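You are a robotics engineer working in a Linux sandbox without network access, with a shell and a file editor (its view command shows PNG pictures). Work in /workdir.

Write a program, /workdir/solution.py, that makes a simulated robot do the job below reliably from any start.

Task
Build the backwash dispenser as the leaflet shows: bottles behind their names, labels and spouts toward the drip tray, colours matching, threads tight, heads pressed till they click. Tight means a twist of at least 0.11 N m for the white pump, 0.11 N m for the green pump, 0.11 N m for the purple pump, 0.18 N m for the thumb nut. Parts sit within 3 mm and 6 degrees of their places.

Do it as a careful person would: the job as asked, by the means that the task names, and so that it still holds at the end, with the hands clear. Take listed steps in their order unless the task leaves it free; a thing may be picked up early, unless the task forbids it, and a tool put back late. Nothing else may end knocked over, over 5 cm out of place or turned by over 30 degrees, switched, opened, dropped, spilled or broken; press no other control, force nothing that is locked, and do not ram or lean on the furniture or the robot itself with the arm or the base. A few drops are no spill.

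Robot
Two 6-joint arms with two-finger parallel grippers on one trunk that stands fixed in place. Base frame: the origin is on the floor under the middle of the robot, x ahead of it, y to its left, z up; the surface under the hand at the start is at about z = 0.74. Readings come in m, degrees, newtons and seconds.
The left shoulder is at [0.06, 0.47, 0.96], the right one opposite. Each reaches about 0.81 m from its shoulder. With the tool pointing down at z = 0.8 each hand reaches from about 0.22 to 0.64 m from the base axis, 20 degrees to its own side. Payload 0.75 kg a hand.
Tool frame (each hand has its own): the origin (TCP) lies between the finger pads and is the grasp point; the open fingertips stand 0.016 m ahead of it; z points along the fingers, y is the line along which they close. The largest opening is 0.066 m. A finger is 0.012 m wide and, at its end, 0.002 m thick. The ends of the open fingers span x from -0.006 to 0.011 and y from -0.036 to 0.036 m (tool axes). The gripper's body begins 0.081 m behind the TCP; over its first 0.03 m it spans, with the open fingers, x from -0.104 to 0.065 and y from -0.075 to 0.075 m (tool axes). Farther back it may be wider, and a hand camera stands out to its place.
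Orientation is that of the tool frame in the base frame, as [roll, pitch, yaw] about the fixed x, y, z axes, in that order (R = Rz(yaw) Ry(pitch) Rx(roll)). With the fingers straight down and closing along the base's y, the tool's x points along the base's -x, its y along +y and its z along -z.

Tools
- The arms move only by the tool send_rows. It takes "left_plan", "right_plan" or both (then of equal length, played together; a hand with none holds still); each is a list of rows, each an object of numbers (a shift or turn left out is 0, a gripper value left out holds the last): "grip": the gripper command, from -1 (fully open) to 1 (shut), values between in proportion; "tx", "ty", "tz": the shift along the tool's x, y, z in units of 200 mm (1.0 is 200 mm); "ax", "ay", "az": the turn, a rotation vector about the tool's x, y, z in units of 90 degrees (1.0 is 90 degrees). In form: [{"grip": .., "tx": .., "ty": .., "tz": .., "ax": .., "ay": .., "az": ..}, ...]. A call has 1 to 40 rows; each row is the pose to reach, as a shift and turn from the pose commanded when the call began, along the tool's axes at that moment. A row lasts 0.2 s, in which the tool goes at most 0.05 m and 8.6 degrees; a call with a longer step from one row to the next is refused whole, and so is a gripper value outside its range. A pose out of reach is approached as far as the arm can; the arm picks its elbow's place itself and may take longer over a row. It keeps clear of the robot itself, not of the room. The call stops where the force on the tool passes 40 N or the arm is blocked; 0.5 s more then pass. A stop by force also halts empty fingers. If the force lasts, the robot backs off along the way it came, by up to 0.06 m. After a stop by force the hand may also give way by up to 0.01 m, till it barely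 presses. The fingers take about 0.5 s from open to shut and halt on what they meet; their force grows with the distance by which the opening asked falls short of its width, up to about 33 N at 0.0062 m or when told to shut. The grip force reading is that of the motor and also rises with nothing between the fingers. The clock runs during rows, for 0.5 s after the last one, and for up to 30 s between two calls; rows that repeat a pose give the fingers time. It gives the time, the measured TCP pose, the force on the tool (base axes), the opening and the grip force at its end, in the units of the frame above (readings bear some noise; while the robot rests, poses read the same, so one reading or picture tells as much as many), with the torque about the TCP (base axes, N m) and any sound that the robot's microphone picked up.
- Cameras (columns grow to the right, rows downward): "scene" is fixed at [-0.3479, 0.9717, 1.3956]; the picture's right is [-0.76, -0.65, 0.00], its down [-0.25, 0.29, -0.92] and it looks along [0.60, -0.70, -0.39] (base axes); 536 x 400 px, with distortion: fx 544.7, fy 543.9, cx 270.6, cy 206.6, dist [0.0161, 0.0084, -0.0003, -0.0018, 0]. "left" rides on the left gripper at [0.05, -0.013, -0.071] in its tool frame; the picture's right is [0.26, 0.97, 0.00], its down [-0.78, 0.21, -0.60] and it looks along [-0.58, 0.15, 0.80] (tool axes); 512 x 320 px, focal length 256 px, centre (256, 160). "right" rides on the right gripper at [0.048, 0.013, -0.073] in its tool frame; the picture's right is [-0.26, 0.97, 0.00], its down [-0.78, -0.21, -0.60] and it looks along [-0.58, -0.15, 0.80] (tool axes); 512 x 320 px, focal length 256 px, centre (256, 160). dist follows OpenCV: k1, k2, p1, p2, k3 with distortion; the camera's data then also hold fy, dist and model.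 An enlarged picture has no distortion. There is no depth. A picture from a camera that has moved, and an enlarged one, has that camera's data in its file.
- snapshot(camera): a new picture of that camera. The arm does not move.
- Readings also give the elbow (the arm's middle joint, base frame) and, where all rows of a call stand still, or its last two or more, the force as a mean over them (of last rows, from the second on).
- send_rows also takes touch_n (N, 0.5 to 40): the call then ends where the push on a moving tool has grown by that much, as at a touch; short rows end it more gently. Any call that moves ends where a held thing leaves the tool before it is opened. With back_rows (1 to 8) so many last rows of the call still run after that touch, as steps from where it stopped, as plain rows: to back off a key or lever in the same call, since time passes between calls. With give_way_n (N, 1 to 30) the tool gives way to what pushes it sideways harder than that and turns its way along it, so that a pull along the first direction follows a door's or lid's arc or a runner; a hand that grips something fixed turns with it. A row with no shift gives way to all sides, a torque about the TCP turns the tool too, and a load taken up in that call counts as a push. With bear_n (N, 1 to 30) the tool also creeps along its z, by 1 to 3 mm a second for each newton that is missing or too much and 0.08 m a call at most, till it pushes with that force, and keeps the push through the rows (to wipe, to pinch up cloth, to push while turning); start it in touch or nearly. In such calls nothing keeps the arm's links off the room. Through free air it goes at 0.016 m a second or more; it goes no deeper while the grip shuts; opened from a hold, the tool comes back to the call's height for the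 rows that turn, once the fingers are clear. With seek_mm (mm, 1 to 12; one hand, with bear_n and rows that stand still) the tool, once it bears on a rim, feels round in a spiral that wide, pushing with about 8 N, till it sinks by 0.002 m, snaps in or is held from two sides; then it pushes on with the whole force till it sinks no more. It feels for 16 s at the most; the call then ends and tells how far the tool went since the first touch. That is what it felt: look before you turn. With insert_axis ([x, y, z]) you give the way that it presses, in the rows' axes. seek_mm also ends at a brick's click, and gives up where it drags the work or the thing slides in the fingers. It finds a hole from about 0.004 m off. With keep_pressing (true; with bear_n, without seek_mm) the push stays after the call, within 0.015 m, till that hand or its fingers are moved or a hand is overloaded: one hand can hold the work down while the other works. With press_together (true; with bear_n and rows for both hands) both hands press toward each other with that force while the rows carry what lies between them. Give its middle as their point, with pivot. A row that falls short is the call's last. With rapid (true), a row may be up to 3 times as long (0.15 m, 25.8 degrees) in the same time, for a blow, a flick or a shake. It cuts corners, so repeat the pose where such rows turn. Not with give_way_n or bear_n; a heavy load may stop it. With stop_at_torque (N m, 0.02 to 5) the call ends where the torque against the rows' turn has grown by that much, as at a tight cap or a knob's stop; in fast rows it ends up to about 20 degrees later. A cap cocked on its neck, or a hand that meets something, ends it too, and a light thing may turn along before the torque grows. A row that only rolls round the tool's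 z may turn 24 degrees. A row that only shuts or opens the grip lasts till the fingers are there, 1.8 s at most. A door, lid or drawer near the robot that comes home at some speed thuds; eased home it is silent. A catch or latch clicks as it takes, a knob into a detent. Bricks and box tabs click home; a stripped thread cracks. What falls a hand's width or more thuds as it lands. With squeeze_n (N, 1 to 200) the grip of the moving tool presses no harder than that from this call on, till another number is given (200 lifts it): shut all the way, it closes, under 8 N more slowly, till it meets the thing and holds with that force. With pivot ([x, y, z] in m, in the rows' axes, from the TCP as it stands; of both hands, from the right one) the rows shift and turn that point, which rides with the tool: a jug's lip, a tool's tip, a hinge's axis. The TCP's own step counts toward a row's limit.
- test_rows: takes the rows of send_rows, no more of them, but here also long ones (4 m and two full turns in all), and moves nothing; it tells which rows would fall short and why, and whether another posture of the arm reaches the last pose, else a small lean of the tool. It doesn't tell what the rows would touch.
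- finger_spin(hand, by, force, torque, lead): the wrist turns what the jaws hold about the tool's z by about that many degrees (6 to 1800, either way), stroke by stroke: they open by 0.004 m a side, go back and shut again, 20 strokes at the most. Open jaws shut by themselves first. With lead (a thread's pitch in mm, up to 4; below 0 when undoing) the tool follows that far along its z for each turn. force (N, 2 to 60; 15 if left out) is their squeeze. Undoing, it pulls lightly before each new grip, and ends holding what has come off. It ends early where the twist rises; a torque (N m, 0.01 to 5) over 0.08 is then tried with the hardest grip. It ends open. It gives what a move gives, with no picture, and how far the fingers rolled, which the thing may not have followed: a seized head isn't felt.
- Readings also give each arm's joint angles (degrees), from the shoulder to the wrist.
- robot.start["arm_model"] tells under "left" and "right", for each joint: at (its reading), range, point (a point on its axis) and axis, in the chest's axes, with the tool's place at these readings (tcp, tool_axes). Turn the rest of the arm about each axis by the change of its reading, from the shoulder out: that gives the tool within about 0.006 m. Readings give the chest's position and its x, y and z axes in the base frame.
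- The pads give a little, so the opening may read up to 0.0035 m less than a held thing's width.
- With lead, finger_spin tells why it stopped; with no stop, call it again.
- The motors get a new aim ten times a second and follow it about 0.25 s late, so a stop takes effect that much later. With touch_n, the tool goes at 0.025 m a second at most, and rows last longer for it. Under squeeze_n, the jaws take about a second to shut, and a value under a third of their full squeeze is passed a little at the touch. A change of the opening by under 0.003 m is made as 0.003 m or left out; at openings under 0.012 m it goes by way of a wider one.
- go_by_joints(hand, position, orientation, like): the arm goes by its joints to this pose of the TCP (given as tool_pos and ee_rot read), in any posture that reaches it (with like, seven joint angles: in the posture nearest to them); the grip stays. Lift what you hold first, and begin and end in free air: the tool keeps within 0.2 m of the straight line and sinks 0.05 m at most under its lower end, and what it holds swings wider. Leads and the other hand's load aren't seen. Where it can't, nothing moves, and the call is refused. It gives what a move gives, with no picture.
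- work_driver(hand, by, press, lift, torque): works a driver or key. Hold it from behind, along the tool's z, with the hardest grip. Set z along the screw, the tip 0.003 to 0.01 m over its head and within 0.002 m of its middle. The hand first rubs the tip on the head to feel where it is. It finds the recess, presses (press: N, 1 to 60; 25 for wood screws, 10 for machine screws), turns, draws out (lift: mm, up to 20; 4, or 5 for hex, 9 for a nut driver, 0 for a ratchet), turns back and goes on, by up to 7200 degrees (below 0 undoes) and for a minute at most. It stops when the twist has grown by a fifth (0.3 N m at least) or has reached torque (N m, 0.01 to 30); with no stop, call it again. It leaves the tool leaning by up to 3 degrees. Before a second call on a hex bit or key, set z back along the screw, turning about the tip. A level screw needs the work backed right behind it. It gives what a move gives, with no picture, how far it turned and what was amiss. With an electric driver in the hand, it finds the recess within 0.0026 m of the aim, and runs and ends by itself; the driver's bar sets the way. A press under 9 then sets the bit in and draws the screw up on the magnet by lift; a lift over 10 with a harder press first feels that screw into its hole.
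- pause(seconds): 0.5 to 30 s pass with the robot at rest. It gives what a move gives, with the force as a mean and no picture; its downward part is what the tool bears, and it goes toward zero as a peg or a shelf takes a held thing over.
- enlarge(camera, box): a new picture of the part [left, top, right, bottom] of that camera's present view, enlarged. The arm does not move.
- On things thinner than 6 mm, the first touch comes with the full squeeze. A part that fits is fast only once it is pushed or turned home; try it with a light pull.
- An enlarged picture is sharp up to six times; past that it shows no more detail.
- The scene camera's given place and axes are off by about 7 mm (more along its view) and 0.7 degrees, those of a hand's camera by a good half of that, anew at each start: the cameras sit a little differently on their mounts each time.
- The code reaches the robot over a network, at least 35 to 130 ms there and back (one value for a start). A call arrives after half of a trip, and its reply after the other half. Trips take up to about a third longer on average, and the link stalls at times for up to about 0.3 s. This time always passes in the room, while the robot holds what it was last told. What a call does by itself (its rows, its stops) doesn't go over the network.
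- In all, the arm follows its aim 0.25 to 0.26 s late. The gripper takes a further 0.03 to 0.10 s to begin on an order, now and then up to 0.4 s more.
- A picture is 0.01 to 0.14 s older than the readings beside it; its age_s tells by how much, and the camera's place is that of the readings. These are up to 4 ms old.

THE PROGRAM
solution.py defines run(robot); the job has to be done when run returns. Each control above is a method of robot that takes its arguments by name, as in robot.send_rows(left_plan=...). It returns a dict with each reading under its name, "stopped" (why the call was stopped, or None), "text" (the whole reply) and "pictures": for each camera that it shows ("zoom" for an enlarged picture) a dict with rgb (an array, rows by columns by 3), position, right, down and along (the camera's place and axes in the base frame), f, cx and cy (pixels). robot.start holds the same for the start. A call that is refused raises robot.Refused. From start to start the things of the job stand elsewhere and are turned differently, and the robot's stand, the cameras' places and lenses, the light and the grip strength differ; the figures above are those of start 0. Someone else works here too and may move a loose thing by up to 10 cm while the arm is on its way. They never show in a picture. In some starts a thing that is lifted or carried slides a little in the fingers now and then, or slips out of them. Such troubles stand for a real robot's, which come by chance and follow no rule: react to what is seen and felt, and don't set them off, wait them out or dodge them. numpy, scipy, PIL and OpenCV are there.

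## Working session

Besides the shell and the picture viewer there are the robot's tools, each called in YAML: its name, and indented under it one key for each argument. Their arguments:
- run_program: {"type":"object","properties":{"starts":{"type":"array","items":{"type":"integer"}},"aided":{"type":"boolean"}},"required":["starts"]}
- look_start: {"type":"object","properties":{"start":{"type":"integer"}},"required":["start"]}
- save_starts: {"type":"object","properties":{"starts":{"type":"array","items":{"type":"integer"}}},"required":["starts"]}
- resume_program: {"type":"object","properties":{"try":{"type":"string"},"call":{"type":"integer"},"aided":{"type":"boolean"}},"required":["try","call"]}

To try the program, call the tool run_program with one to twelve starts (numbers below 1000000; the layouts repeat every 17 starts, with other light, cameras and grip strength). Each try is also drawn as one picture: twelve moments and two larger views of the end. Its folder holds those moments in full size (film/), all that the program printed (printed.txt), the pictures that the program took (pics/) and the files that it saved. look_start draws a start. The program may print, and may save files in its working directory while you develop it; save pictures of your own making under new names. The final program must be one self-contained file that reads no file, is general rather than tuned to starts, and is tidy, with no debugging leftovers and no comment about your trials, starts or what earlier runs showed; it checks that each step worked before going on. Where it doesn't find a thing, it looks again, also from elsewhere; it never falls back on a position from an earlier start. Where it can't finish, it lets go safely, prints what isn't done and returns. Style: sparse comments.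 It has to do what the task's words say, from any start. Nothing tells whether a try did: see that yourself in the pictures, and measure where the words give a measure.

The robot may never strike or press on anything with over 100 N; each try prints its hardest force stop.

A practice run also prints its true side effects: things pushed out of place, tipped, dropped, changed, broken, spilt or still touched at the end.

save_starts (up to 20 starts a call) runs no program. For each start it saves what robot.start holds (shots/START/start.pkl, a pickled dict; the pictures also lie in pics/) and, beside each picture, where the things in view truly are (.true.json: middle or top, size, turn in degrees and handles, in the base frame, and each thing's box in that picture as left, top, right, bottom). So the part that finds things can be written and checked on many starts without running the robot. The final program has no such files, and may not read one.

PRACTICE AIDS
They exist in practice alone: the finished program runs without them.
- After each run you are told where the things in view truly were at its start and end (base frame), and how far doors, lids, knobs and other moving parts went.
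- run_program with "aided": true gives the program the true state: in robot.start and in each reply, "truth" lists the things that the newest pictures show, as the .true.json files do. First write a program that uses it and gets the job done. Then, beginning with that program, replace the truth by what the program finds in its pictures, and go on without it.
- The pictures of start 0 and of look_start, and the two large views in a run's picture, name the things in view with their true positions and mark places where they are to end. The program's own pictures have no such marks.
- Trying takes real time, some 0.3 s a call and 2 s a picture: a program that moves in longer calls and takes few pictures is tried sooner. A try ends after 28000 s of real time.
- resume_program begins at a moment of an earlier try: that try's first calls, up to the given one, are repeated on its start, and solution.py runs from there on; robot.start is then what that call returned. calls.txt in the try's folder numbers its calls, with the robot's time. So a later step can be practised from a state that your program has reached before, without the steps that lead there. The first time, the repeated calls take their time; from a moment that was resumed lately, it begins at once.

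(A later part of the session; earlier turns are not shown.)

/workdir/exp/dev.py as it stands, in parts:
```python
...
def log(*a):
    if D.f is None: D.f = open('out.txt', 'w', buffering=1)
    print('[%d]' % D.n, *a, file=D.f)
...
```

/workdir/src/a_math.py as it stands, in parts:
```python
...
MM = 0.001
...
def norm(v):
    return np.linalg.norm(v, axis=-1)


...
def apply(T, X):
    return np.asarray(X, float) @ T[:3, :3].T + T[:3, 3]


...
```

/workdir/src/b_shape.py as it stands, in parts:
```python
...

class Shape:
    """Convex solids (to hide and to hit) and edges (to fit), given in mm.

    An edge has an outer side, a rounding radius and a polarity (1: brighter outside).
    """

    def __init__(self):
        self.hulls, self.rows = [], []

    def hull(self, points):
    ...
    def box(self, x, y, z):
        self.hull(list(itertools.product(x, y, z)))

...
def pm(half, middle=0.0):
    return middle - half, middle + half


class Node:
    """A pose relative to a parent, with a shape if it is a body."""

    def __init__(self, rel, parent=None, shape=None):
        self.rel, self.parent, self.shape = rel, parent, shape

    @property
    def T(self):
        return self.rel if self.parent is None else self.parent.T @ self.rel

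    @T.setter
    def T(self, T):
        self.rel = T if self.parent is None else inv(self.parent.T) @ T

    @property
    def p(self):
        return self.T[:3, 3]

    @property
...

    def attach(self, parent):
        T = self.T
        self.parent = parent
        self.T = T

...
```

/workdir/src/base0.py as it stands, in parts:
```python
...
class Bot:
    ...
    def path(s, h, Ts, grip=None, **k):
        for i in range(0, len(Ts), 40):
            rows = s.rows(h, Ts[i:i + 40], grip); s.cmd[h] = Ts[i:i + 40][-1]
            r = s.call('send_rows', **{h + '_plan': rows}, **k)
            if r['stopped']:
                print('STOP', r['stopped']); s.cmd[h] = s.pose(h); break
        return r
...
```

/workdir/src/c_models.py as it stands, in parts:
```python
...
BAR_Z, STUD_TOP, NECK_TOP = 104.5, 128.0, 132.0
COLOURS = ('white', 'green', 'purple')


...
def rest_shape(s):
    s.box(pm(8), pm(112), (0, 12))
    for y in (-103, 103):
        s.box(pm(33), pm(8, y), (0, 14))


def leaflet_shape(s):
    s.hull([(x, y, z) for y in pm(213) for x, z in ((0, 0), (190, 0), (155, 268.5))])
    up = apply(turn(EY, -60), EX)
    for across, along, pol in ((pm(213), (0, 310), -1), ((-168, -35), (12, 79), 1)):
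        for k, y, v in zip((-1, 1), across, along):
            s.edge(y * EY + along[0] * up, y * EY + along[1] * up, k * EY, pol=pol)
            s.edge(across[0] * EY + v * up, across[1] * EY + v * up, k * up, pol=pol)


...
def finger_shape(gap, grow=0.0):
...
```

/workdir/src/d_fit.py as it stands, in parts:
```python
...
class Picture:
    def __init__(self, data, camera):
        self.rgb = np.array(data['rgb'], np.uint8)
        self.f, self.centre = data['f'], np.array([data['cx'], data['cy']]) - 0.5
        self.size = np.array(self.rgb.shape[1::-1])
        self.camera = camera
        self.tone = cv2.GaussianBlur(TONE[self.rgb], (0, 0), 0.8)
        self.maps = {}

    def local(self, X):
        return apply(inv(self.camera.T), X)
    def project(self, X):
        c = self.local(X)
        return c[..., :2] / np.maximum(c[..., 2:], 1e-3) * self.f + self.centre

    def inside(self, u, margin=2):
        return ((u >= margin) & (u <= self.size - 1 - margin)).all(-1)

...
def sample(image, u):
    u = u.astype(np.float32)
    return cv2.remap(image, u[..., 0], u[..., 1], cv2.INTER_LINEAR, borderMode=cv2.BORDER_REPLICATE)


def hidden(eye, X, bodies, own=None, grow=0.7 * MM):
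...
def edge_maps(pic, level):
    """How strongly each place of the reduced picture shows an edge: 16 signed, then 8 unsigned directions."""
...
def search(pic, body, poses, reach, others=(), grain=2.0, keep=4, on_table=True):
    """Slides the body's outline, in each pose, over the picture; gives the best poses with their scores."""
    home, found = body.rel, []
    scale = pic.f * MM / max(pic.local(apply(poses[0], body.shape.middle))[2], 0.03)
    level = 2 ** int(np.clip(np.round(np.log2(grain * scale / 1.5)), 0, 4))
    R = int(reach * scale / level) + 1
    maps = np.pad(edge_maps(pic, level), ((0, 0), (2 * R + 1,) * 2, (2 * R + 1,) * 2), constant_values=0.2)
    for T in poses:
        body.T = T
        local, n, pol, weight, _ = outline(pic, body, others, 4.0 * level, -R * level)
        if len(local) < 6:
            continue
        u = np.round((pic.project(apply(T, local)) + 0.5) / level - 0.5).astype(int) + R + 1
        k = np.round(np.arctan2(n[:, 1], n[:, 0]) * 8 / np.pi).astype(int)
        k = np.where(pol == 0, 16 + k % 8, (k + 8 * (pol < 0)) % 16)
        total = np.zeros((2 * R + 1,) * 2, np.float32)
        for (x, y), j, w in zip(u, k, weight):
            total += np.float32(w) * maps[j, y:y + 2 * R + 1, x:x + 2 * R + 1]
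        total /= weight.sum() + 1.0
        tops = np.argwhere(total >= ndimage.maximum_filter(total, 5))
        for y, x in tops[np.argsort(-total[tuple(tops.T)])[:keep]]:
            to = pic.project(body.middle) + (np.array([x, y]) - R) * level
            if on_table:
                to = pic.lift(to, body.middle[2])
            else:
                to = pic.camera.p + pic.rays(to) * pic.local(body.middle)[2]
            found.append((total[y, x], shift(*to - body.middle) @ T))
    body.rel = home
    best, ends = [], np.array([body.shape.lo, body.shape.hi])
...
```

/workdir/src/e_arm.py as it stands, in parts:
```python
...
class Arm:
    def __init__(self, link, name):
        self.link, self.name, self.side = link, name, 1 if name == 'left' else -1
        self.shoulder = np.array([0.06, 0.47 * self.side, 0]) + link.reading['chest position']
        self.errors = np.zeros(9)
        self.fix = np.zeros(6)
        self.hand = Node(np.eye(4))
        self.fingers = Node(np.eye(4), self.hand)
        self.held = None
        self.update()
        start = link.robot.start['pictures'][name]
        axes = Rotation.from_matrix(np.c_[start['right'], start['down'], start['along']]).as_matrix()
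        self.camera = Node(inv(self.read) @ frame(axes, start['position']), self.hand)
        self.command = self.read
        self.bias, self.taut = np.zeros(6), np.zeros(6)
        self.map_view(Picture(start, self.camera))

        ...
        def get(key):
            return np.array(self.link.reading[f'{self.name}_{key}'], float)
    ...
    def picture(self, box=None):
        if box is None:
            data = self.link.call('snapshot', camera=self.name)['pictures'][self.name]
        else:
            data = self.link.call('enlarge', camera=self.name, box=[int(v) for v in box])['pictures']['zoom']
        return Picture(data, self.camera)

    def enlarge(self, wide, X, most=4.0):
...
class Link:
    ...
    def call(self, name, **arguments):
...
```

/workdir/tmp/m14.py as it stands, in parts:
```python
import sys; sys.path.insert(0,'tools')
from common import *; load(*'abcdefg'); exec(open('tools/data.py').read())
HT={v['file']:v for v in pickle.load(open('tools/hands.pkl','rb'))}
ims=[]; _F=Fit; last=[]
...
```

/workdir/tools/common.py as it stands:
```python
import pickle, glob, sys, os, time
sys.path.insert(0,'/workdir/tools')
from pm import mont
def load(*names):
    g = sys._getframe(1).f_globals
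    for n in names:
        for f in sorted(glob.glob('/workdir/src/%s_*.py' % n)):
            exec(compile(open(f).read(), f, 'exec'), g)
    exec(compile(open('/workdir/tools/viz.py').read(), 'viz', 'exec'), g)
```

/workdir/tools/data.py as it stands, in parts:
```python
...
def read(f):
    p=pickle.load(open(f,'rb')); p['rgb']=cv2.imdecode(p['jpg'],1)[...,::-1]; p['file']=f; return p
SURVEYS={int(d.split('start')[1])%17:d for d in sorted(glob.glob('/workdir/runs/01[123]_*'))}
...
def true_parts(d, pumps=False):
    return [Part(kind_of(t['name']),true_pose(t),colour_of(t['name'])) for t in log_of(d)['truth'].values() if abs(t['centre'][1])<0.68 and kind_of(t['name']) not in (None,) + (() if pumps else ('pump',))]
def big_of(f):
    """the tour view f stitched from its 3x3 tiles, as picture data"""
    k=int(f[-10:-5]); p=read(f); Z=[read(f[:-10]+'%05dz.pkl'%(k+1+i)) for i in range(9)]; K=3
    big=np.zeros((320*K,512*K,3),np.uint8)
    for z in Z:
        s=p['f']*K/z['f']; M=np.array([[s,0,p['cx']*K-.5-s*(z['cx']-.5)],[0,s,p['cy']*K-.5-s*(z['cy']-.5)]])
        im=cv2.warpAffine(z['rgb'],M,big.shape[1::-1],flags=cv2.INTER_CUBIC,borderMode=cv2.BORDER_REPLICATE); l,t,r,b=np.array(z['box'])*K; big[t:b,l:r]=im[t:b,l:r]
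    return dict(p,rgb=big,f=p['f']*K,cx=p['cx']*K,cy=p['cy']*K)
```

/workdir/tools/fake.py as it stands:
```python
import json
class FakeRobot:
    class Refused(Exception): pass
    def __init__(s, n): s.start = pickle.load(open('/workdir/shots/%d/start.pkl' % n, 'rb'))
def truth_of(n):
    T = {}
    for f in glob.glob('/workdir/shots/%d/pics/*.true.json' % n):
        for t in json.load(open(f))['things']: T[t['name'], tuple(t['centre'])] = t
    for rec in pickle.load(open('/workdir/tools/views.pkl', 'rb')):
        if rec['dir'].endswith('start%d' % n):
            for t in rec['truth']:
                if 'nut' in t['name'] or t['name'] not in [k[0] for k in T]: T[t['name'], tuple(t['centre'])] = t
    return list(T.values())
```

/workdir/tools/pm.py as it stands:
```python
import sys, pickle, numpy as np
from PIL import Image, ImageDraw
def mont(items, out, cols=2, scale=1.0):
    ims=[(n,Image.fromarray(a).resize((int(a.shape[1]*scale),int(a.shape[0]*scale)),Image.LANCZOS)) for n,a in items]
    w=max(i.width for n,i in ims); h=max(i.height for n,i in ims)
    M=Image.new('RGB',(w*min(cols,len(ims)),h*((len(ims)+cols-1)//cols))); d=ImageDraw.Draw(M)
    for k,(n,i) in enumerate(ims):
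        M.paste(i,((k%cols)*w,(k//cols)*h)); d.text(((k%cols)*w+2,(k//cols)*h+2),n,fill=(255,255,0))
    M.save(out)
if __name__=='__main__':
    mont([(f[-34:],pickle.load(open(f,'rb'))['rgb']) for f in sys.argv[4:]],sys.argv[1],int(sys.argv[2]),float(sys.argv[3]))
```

View /workdir/tmp/b.png

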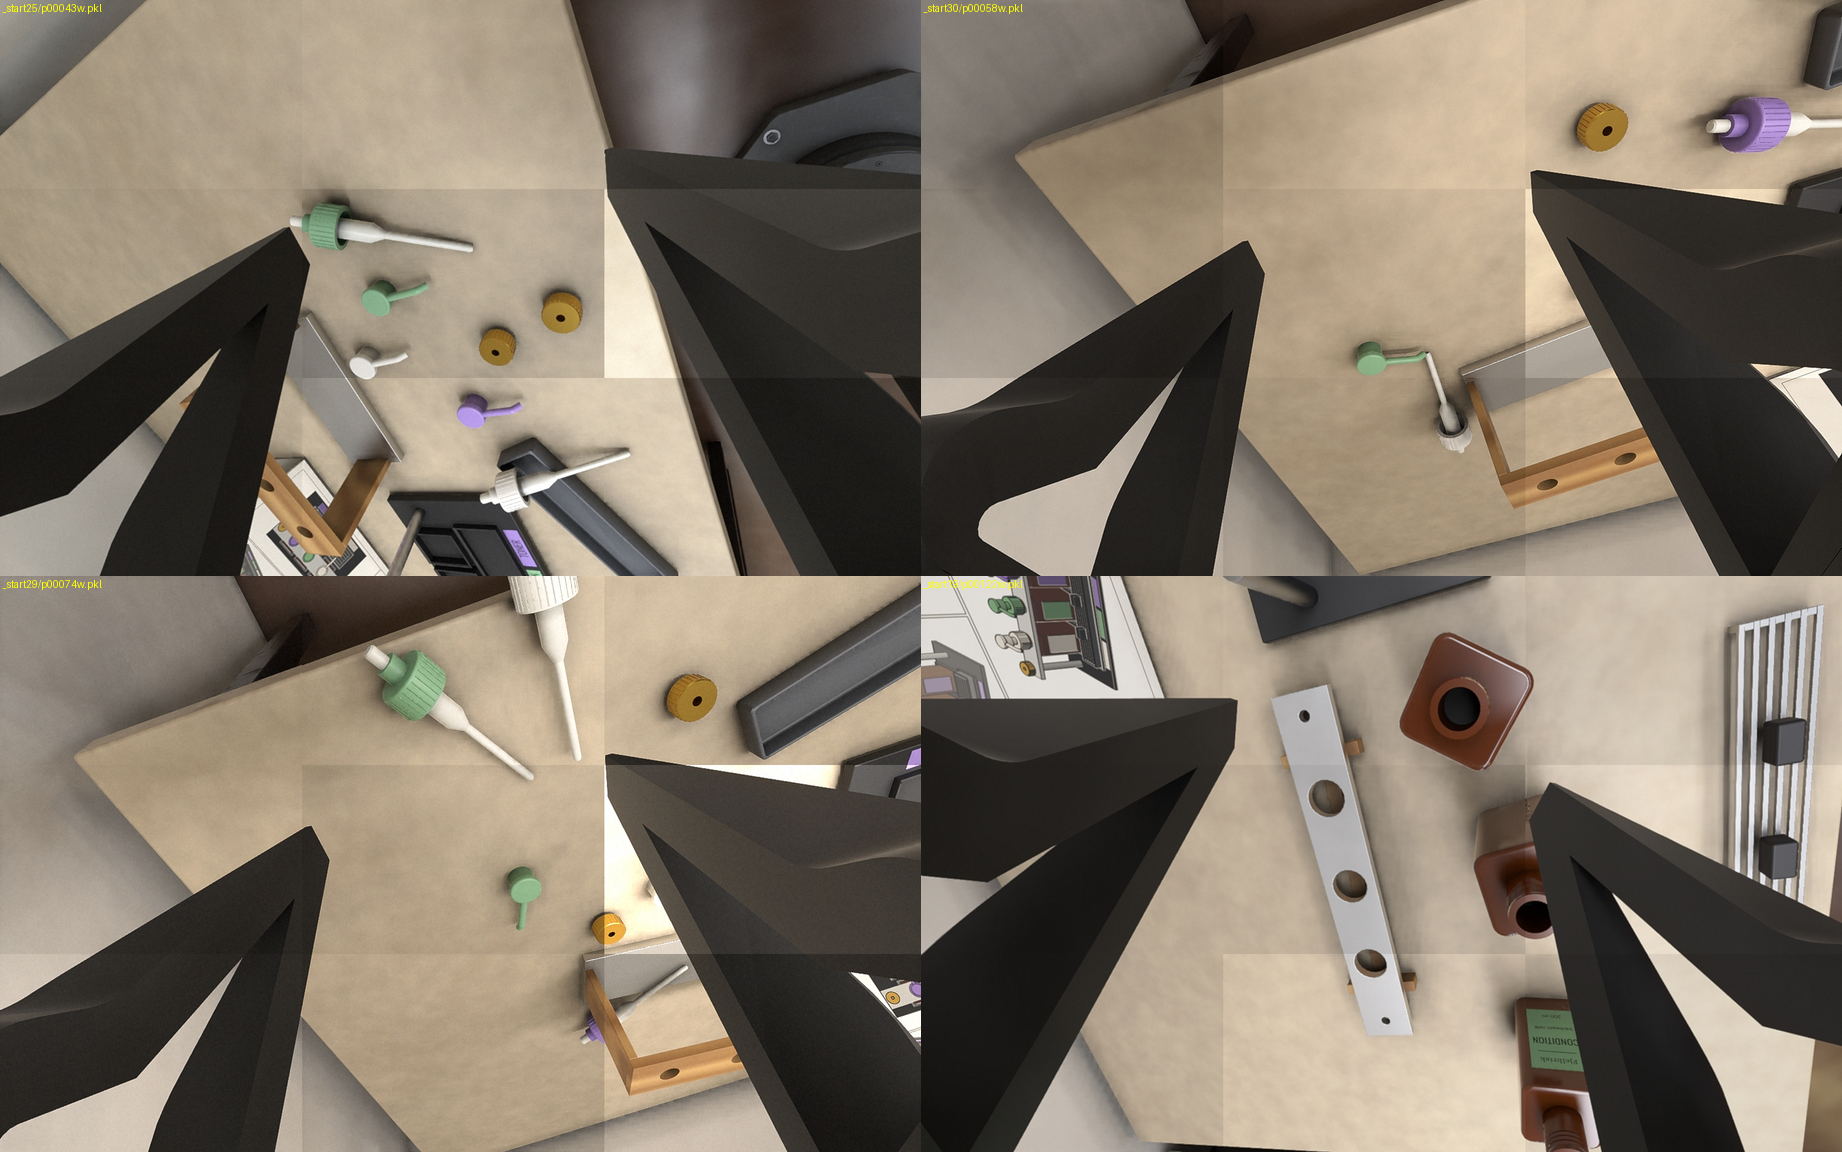

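```bash
cd /workdir && python - <<'E'
s=open('tools/data.py').read()
s=s.replace("big[t:b,l:r]=im[t:b,l:r]","""A=im[t:b,l:r]
        B=p['rgb'][t//K:b//K,l//K:r//K]; a=cv2.resize(A,B.shape[1::-1],interpolation=cv2.INTER_AREA); m=(a.max(2)<250)&(B.mean(2)>.7*np.percentile(B.mean(2),95))
        big[t:b,l:r]=np.clip(A*(np.median(B[m]/(a[m]+.5),axis=0) if m.sum()>20 else B.mean()/a.mean()),0,255)""")
open('tools/data.py','w').write(s)
E
cat > tmp/m16.py <<'E'
import sys; sys.path.insert(0,'tools')
from common import *; load(*'abcdefg'); exec(open('tools/data.py').read())
V=[v for v in pickle.load(open('tools/hands.pkl','rb')) if v['score']>0.75 and v['seen']>60]; S={}; TB=[]
spots=dict(head=[(0,0,19),(5,5,19),(-5,-5,19)],nut=[(8,0,17),(-8,0,17),(0,8,17)],tray=[(0,y,10) for y in(-60,0,60)],grid=[(0,35,30),(0,-35,30)],bar=[(0,y,8) for y in(-100,-35,35,100)],bottle=[(17,17,96),(-17,-17,96),(26,0,50),(0,26,50),(0,-26,50)],
 holder=[(0,30,113),(0,-30,113)],stand=[(-24,0,8.4),(-30,130,8.4)])
TP={n:true_parts(d) for n,d in SURVEYS.items()}
for v in V:
    p=read(v['file']); B=TP[v['n']]; pic=Picture(p,Node(v['H']@p['mount'])); O=B+[Node(v['H'],None,finger_shape(66,2))]; st=[b for b in B if b.kind=='stand'][0]
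    L=np.log(cv2.GaussianBlur(pic.rgb.astype(np.float32),(0,0),1)+10)
    def at(X):
        u=pic.project(X); ok=pic.inside(u,4)&~hidden(pic.camera.p,X,O,grow=-.5*MM); return sample(L,u[None])[0][ok]
    t=at(apply(st.T,[(x,y,0.001) for x in np.arange(-.24,.1,.02) for y in np.arange(-.6,.6,.02)]))
    if len(t)<20: continue
    ref=np.median(t,0); S.setdefault('table',[]).extend(t[::5]-ref); TB.append(ref)
    for b in B:
        S.setdefault(repr(b) if b.kind=='head' else b.kind,[]).extend(at(apply(b.T,np.array(spots[b.kind])*MM))-ref)
        if b.kind=='bottle': S.setdefault(b.colour+' label',[]).extend(at(apply(b.T,np.array([(-26.2,0,23),(-26.2,0,73)])*MM))-ref)
        if b.kind=='holder': S.setdefault('base',[]).extend(at(apply(b.T,np.array([(-25,0,9.4),(0,40,9.4)])*MM))-ref)
S['abs table']=TB
for k,x in S.items():
    x=np.array(x); f=np.c_[x[:,0]-x[:,1],x[:,2]-x[:,1],x[:,1]]; q=np.percentile(f,[2,15,50,85,98],axis=0).T; print('%13s %5d'%(k,len(x)),'r',q[0],'b',q[1],'l',q[2])
E
python tmp/m16.py
```

```text
        table 14976 r [-0.05 -0.01 -0.    0.01  0.03] b [-0.04 -0.01 -0.    0.01  0.06] l [-0.52 -0.17  0.    0.09  0.17]
       bottle   734 r [-0.04  0.07  0.25  0.48  0.58] b [-0.66 -0.32 -0.11 -0.03  0.11] l [-1.44 -1.22 -0.96 -0.45  0.15]
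  white label    86 r [-0.05 -0.04 -0.03  0.01  0.1 ] b [-0.02  0.02  0.06  0.08  0.09] l [-0.57 -0.26 -0.14 -0.05  0.01]
  green label    60 r [-0.31 -0.29 -0.25 -0.17  0.  ] b [-0.2  -0.16 -0.14 -0.12 -0.04] l [-0.64 -0.56 -0.41 -0.31 -0.18]
 purple label   135 r [0.04 0.1  0.13 0.14 0.16] b [0.   0.29 0.45 0.49 0.52] l [-0.84 -0.7  -0.61 -0.49 -0.3 ]
          bar   435 r [-0.09 -0.07 -0.06 -0.05 -0.04] b [0.08 0.09 0.1  0.12 0.14] l [-0.15 -0.08  0.02  0.12  0.35]
         tray   412 r [-0.29 -0.1  -0.09 -0.08 -0.07] b [-0.06  0.15  0.16  0.18  0.19] l [-0.77 -0.56 -0.45 -0.33  0.  ]
         grid   194 r [-0.09 -0.09 -0.07 -0.06 -0.03] b [0.09 0.12 0.14 0.15 0.16] l [-1.07 -0.96 -0.71 -0.57 -0.49]
   white head   313 r [-0.12 -0.09 -0.07 -0.07 -0.05] b [0.08 0.1  0.11 0.13 0.14] l [0.17 0.27 0.33 0.38 0.44]
   green head   258 r [-0.33 -0.32 -0.31 -0.26 -0.18] b [-0.11 -0.09 -0.08 -0.06 -0.02] l [-0.03  0.05  0.1   0.15  0.27]
  purple head   428 r [0.04 0.07 0.09 0.1  0.11] b [0.37 0.44 0.5  0.52 0.53] l [-0.33 -0.22 -0.16 -0.1   0.07]
          nut   496 r [-0.1   0.1   0.14  0.16  0.19] b [-0.71 -0.66 -0.61 -0.39  0.07] l [-0.46 -0.37 -0.28  0.06  0.4 ]
       holder   185 r [0.11 0.13 0.14 0.15 0.17] b [-0.27 -0.26 -0.24 -0.2  -0.12] l [-0.27 -0.18 -0.13 -0.08  0.04]
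         base   231 r [-0.06 -0.05 -0.04  0.02  0.07] b [-0.04  0.03  0.07  0.09  0.12] l [-0.6  -0.41 -0.28 -0.2  -0.09]
        stand   416 r [-0.1  -0.09 -0.08 -0.06 -0.05] b [0.12 0.13 0.14 0.15 0.16] l [-1.18 -1.05 -0.92 -0.7  -0.57]
    abs table   364 r [0.01 0.07 0.1  0.12 0.14] b [-0.19 -0.17 -0.14 -0.11 -0.09] l [5.01 5.1  5.21 5.32 5.44]
```

```bash
cd /workdir && python - <<'E'
s=open('src/b_shape.py').read()
s=s.replace('''"""Convex solids (to hide and to hit) and edges (to fit), given in mm.''','''"""Convex solids (to hide and to hit), edges (to fit) and coloured spots (to recognise), given in mm.''')
s=s.replace("""        self.hulls, self.rows = [], []
""","""        self.hulls, self.rows, self.spots, self.tints = [], [], np.zeros((0, 3)), np.zeros(0, int)

    def paint(self, tint, x, y, z):
        X = np.array(list(itertools.product(*map(np.atleast_1d, (x, y, z))))) * MM
        self.spots, self.tints = np.r_[self.spots, X], np.r_[self.tints, [tint] * len(X)]
""")
s=s.replace("""        self.rel, self.parent, self.shape = rel, parent, shape
""","""        self.rel, self.parent, self.shape, self.colour = rel, parent, shape, None
""")
s=s.replace("""    def attach(self, parent):""","""    @property
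    def tints(self):
        return np.where(self.shape.tints == OWN, TINTS.get(self.colour, 0), self.shape.tints)

    def attach(self, parent):""")
s=s.replace("class Shape:","""OWN, WHITE, GREEN, PURPLE, BRASS, WOOD, AMBER, DARK, BARE = 0, 1, 2, 4, 8, 16, 32, 64, 128
TINTS = dict(white=WHITE, green=GREEN, purple=PURPLE)


class Shape:""",1)
open('src/b_shape.py','w').write(s)

s=open('src/c_models.py').read()
s=s.replace("COLOURS = ('white', 'green', 'purple')\n","")
def add(fn,text):
    global s
    i=s.index('\n',s.index('def %s_shape('%fn))+1; s=s[:i]+''.join('    '+l+'\n' for l in text)+s[i:]
add('bottle',["s.paint(AMBER, (-14, 0, 14), (-14, 0, 14), 90)"])
add('bar',["s.paint(WHITE, pm(11), (-115, -95, -35, 35, 95, 115), 7)"])
add('tray',["s.paint(DARK, pm(12), (-90, -45, 0, 45, 90), 9)"])
add('grid',["s.paint(DARK, 0, (-39, -31, 31, 39), 23)","s.paint(WHITE | DARK, pm(10), (-90, -65, 0, 65, 90), 10)"])
add('nut',["s.paint(BRASS, pm(6), pm(6), 11)"])
add('head',["s.paint(OWN, pm(5), pm(5), 12)","s.paint(OWN, (-22, -33), 0, 15)"])
add('pump',["s.paint(OWN, pm(7), pm(7), 11)","s.paint(WHITE, 0, 0, (-15, -25, -55, -80))"])
add('holder',["s.paint(WOOD, pm(11), pm(31), 109)","s.paint(WOOD, 0, pm(91), (35, 80))"])
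add('leaflet',["s.paint(WHITE, 8, (-190, -15, 20, 190), 14)"])
s=s.replace("""    s.box(pm(8), pm(112), (0, 12))
    for y in (-103, 103):
        s.box(pm(33), pm(8, y), (0, 14))""","""    s.box(pm(8), pm(105), (0, 12))
    for y in (-99, 99):
        s.box(pm(30), pm(6, y), (0, 14))""")
s=s.replace("pm(213) for x, z in ((0, 0), (190, 0), (155, 268.5))","pm(210) for x, z in ((0, 0), (193, 0), (153, 265))").replace("((pm(213), (0, 310), -1)","((pm(210), (0, 306), -1)")
open('src/c_models.py','w').write(s)

s=open('src/d_fit.py').read()
s=s.replace("""        self.maps = {}

""","""        self.maps, self.tints = {}, None

    def classify(self, cast):
        \"\"\"Sorts the pixels by their colour beside the table's; gives the table's cast as seen here.\"\"\"
        L = np.log(cv2.GaussianBlur(self.rgb.astype(np.float32), (0, 0), 1) + 10)
        chroma, light = L[..., ::2] - L[..., 1:2], L[..., 1]
        level = np.percentile(light, 90)
        for width in (0.06, 0.03, 0.02):
            table = (norm(chroma - cast) < width) & (light > level - 0.6)
            if table.sum() > 4000:
                cast, level = np.median(chroma[table], axis=0), np.median(light[table])
        (r, b), light = np.moveaxis(chroma - cast, 2, 0), light - level
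        grey = (b - r > 0.09) & (b < 0.3) & (r > -0.17) & (b > 0.03)
        self.light = light
        self.tints = (WHITE * (grey & (light > -0.3)) | DARK * (grey & (light < -0.15)) | GREEN * ((r < -0.15) & (b < 0.04))
                      | PURPLE * ((b > 0.27) & (r > -0.02)) | BRASS * ((b < -0.35) & (r < 0.27) & (light > -0.9))
                      | WOOD * ((abs(b + 0.26) < 0.15) & (abs(r - 0.15) < 0.08) & (light > -0.8))
                      | AMBER * ((r > np.where(light < -0.6, 0.08, 0.22)) & (b < 0.08) & (b > -1.2 * r - 0.03))
                      | BARE * ((np.hypot(r, b) < 0.045) & (light > -0.7))).astype(np.uint8)
        return cast

    def at(self, image, X):
        u = np.clip(np.round(self.project(X)), 0, self.size - 1).astype(int)
        return image[u[..., 1], u[..., 0]]

    def shows(self, X, others):
        return self.inside(self.project(X), 4) & ~hidden(self.camera.p, X, others)

""")
s=s.replace("""    maps = np.pad(edge_maps(pic, level), ((0, 0), (2 * R + 1,) * 2, (2 * R + 1,) * 2), constant_values=0.2)
    for T in poses:""","""    maps, painted = edge_maps(pic, level), pic.tints is not None and len(body.tints)
    if painted:
        tints, layer = np.unique(body.tints, return_inverse=True)
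        maps = np.r_[maps, [cv2.resize(np.float32(pic.tints & t > 0), maps.shape[:0:-1], interpolation=cv2.INTER_AREA)
                            for t in tints]]
    maps = np.pad(maps, ((0, 0), (2 * R + 2,) * 2, (2 * R + 2,) * 2), constant_values=0.25)
    for T in poses:""")
s=s.replace("""        u = np.round((pic.project(apply(T, local)) + 0.5) / level - 0.5).astype(int) + R + 1
        k = np.round(np.arctan2(n[:, 1], n[:, 0]) * 8 / np.pi).astype(int)
        k = np.where(pol == 0, 16 + k % 8, (k + 8 * (pol < 0)) % 16)
""","""        k = np.round(np.arctan2(n[:, 1], n[:, 0]) * 8 / np.pi).astype(int)
        k = np.where(pol == 0, 16 + k % 8, (k + 8 * (pol < 0)) % 16)
        if painted:
            on = pic.inside(pic.project(apply(T, body.shape.spots)), -R * level)
            local, k = np.r_[local, body.shape.spots[on]], np.r_[k, 24 + layer[on]]
            weight = np.r_[weight, np.full(on.sum(), 0.4 * weight.sum() / len(on))]
        u = np.round((pic.project(apply(T, local)) + 0.5) / level - 0.5).astype(int) + R + 2
""")
open('src/d_fit.py','w').write(s)
s=open('src/e_arm.py').read()
s=s.replace("""        if box is None:
            data = self.link.call('snapshot', camera=self.name)['pictures'][self.name]
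        else:
            data = self.link.call('enlarge', camera=self.name, box=[int(v) for v in box])['pictures']['zoom']
        return Picture(data, self.camera)
""","""        if box is not None:
            reply = self.link.call('enlarge', camera=self.name, box=[int(v) for v in box])
            return Picture(reply['pictures']['zoom'], self.camera)
        wide = Picture(self.link.call('snapshot', camera=self.name)['pictures'][self.name], self.camera)
        self.casts.append(wide.classify(np.median(self.casts[:40], axis=0)))
        return wide
""").replace("        self.held = None\n","        self.held, self.casts = None, [(0.1, -0.14)]\n")
open('src/e_arm.py','w').write(s)
E
cat > tmp/m17.py <<'E'
import sys; sys.path.insert(0,'tools')
from common import *; load(*'abcdefg'); exec(open('tools/data.py').read())
ims=[]
for n,k in((8,-12),(6,-10),(12,-9),(2,-5),(6,-2),(1,-11),(4,-4),(16,-8)):
    f=sorted(glob.glob(SURVEYS[n]+'/p*w.pkl'))[k]; p=Picture(read(f),None); t=time.time(); print(p.classify((0.1,-0.14)),time.time()-t); im=np.zeros_like(p.rgb)
    for t,c in((BARE,(150,140,110)),(DARK,(50,50,110)),(WHITE,(255,255,255)),(GREEN,(0,200,0)),(PURPLE,(180,0,255)),(WOOD,(255,140,0)),(BRASS,(255,255,0)),(AMBER,(200,0,0))): im[p.tints&t>0]=c
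    ims+=[(f[-20:],p.rgb),('',im)]
mont(ims,'tmp/a.png',4,0.8)
E
python tmp/m17.py
```

```text
[ 0.08 -0.13] 0.03163433074951172
[ 0.06 -0.14] 0.030371665954589844
[ 0.11 -0.17] 0.02656102180480957
[ 0.08 -0.12] 0.025936365127563477
[ 0.13 -0.19] 0.030360937118530273
(0.1, -0.14) 0.023923635482788086
[ 0.13 -0.16] 0.030796527862548828
[ 0.08 -0.12] 0.031803131103515625
```

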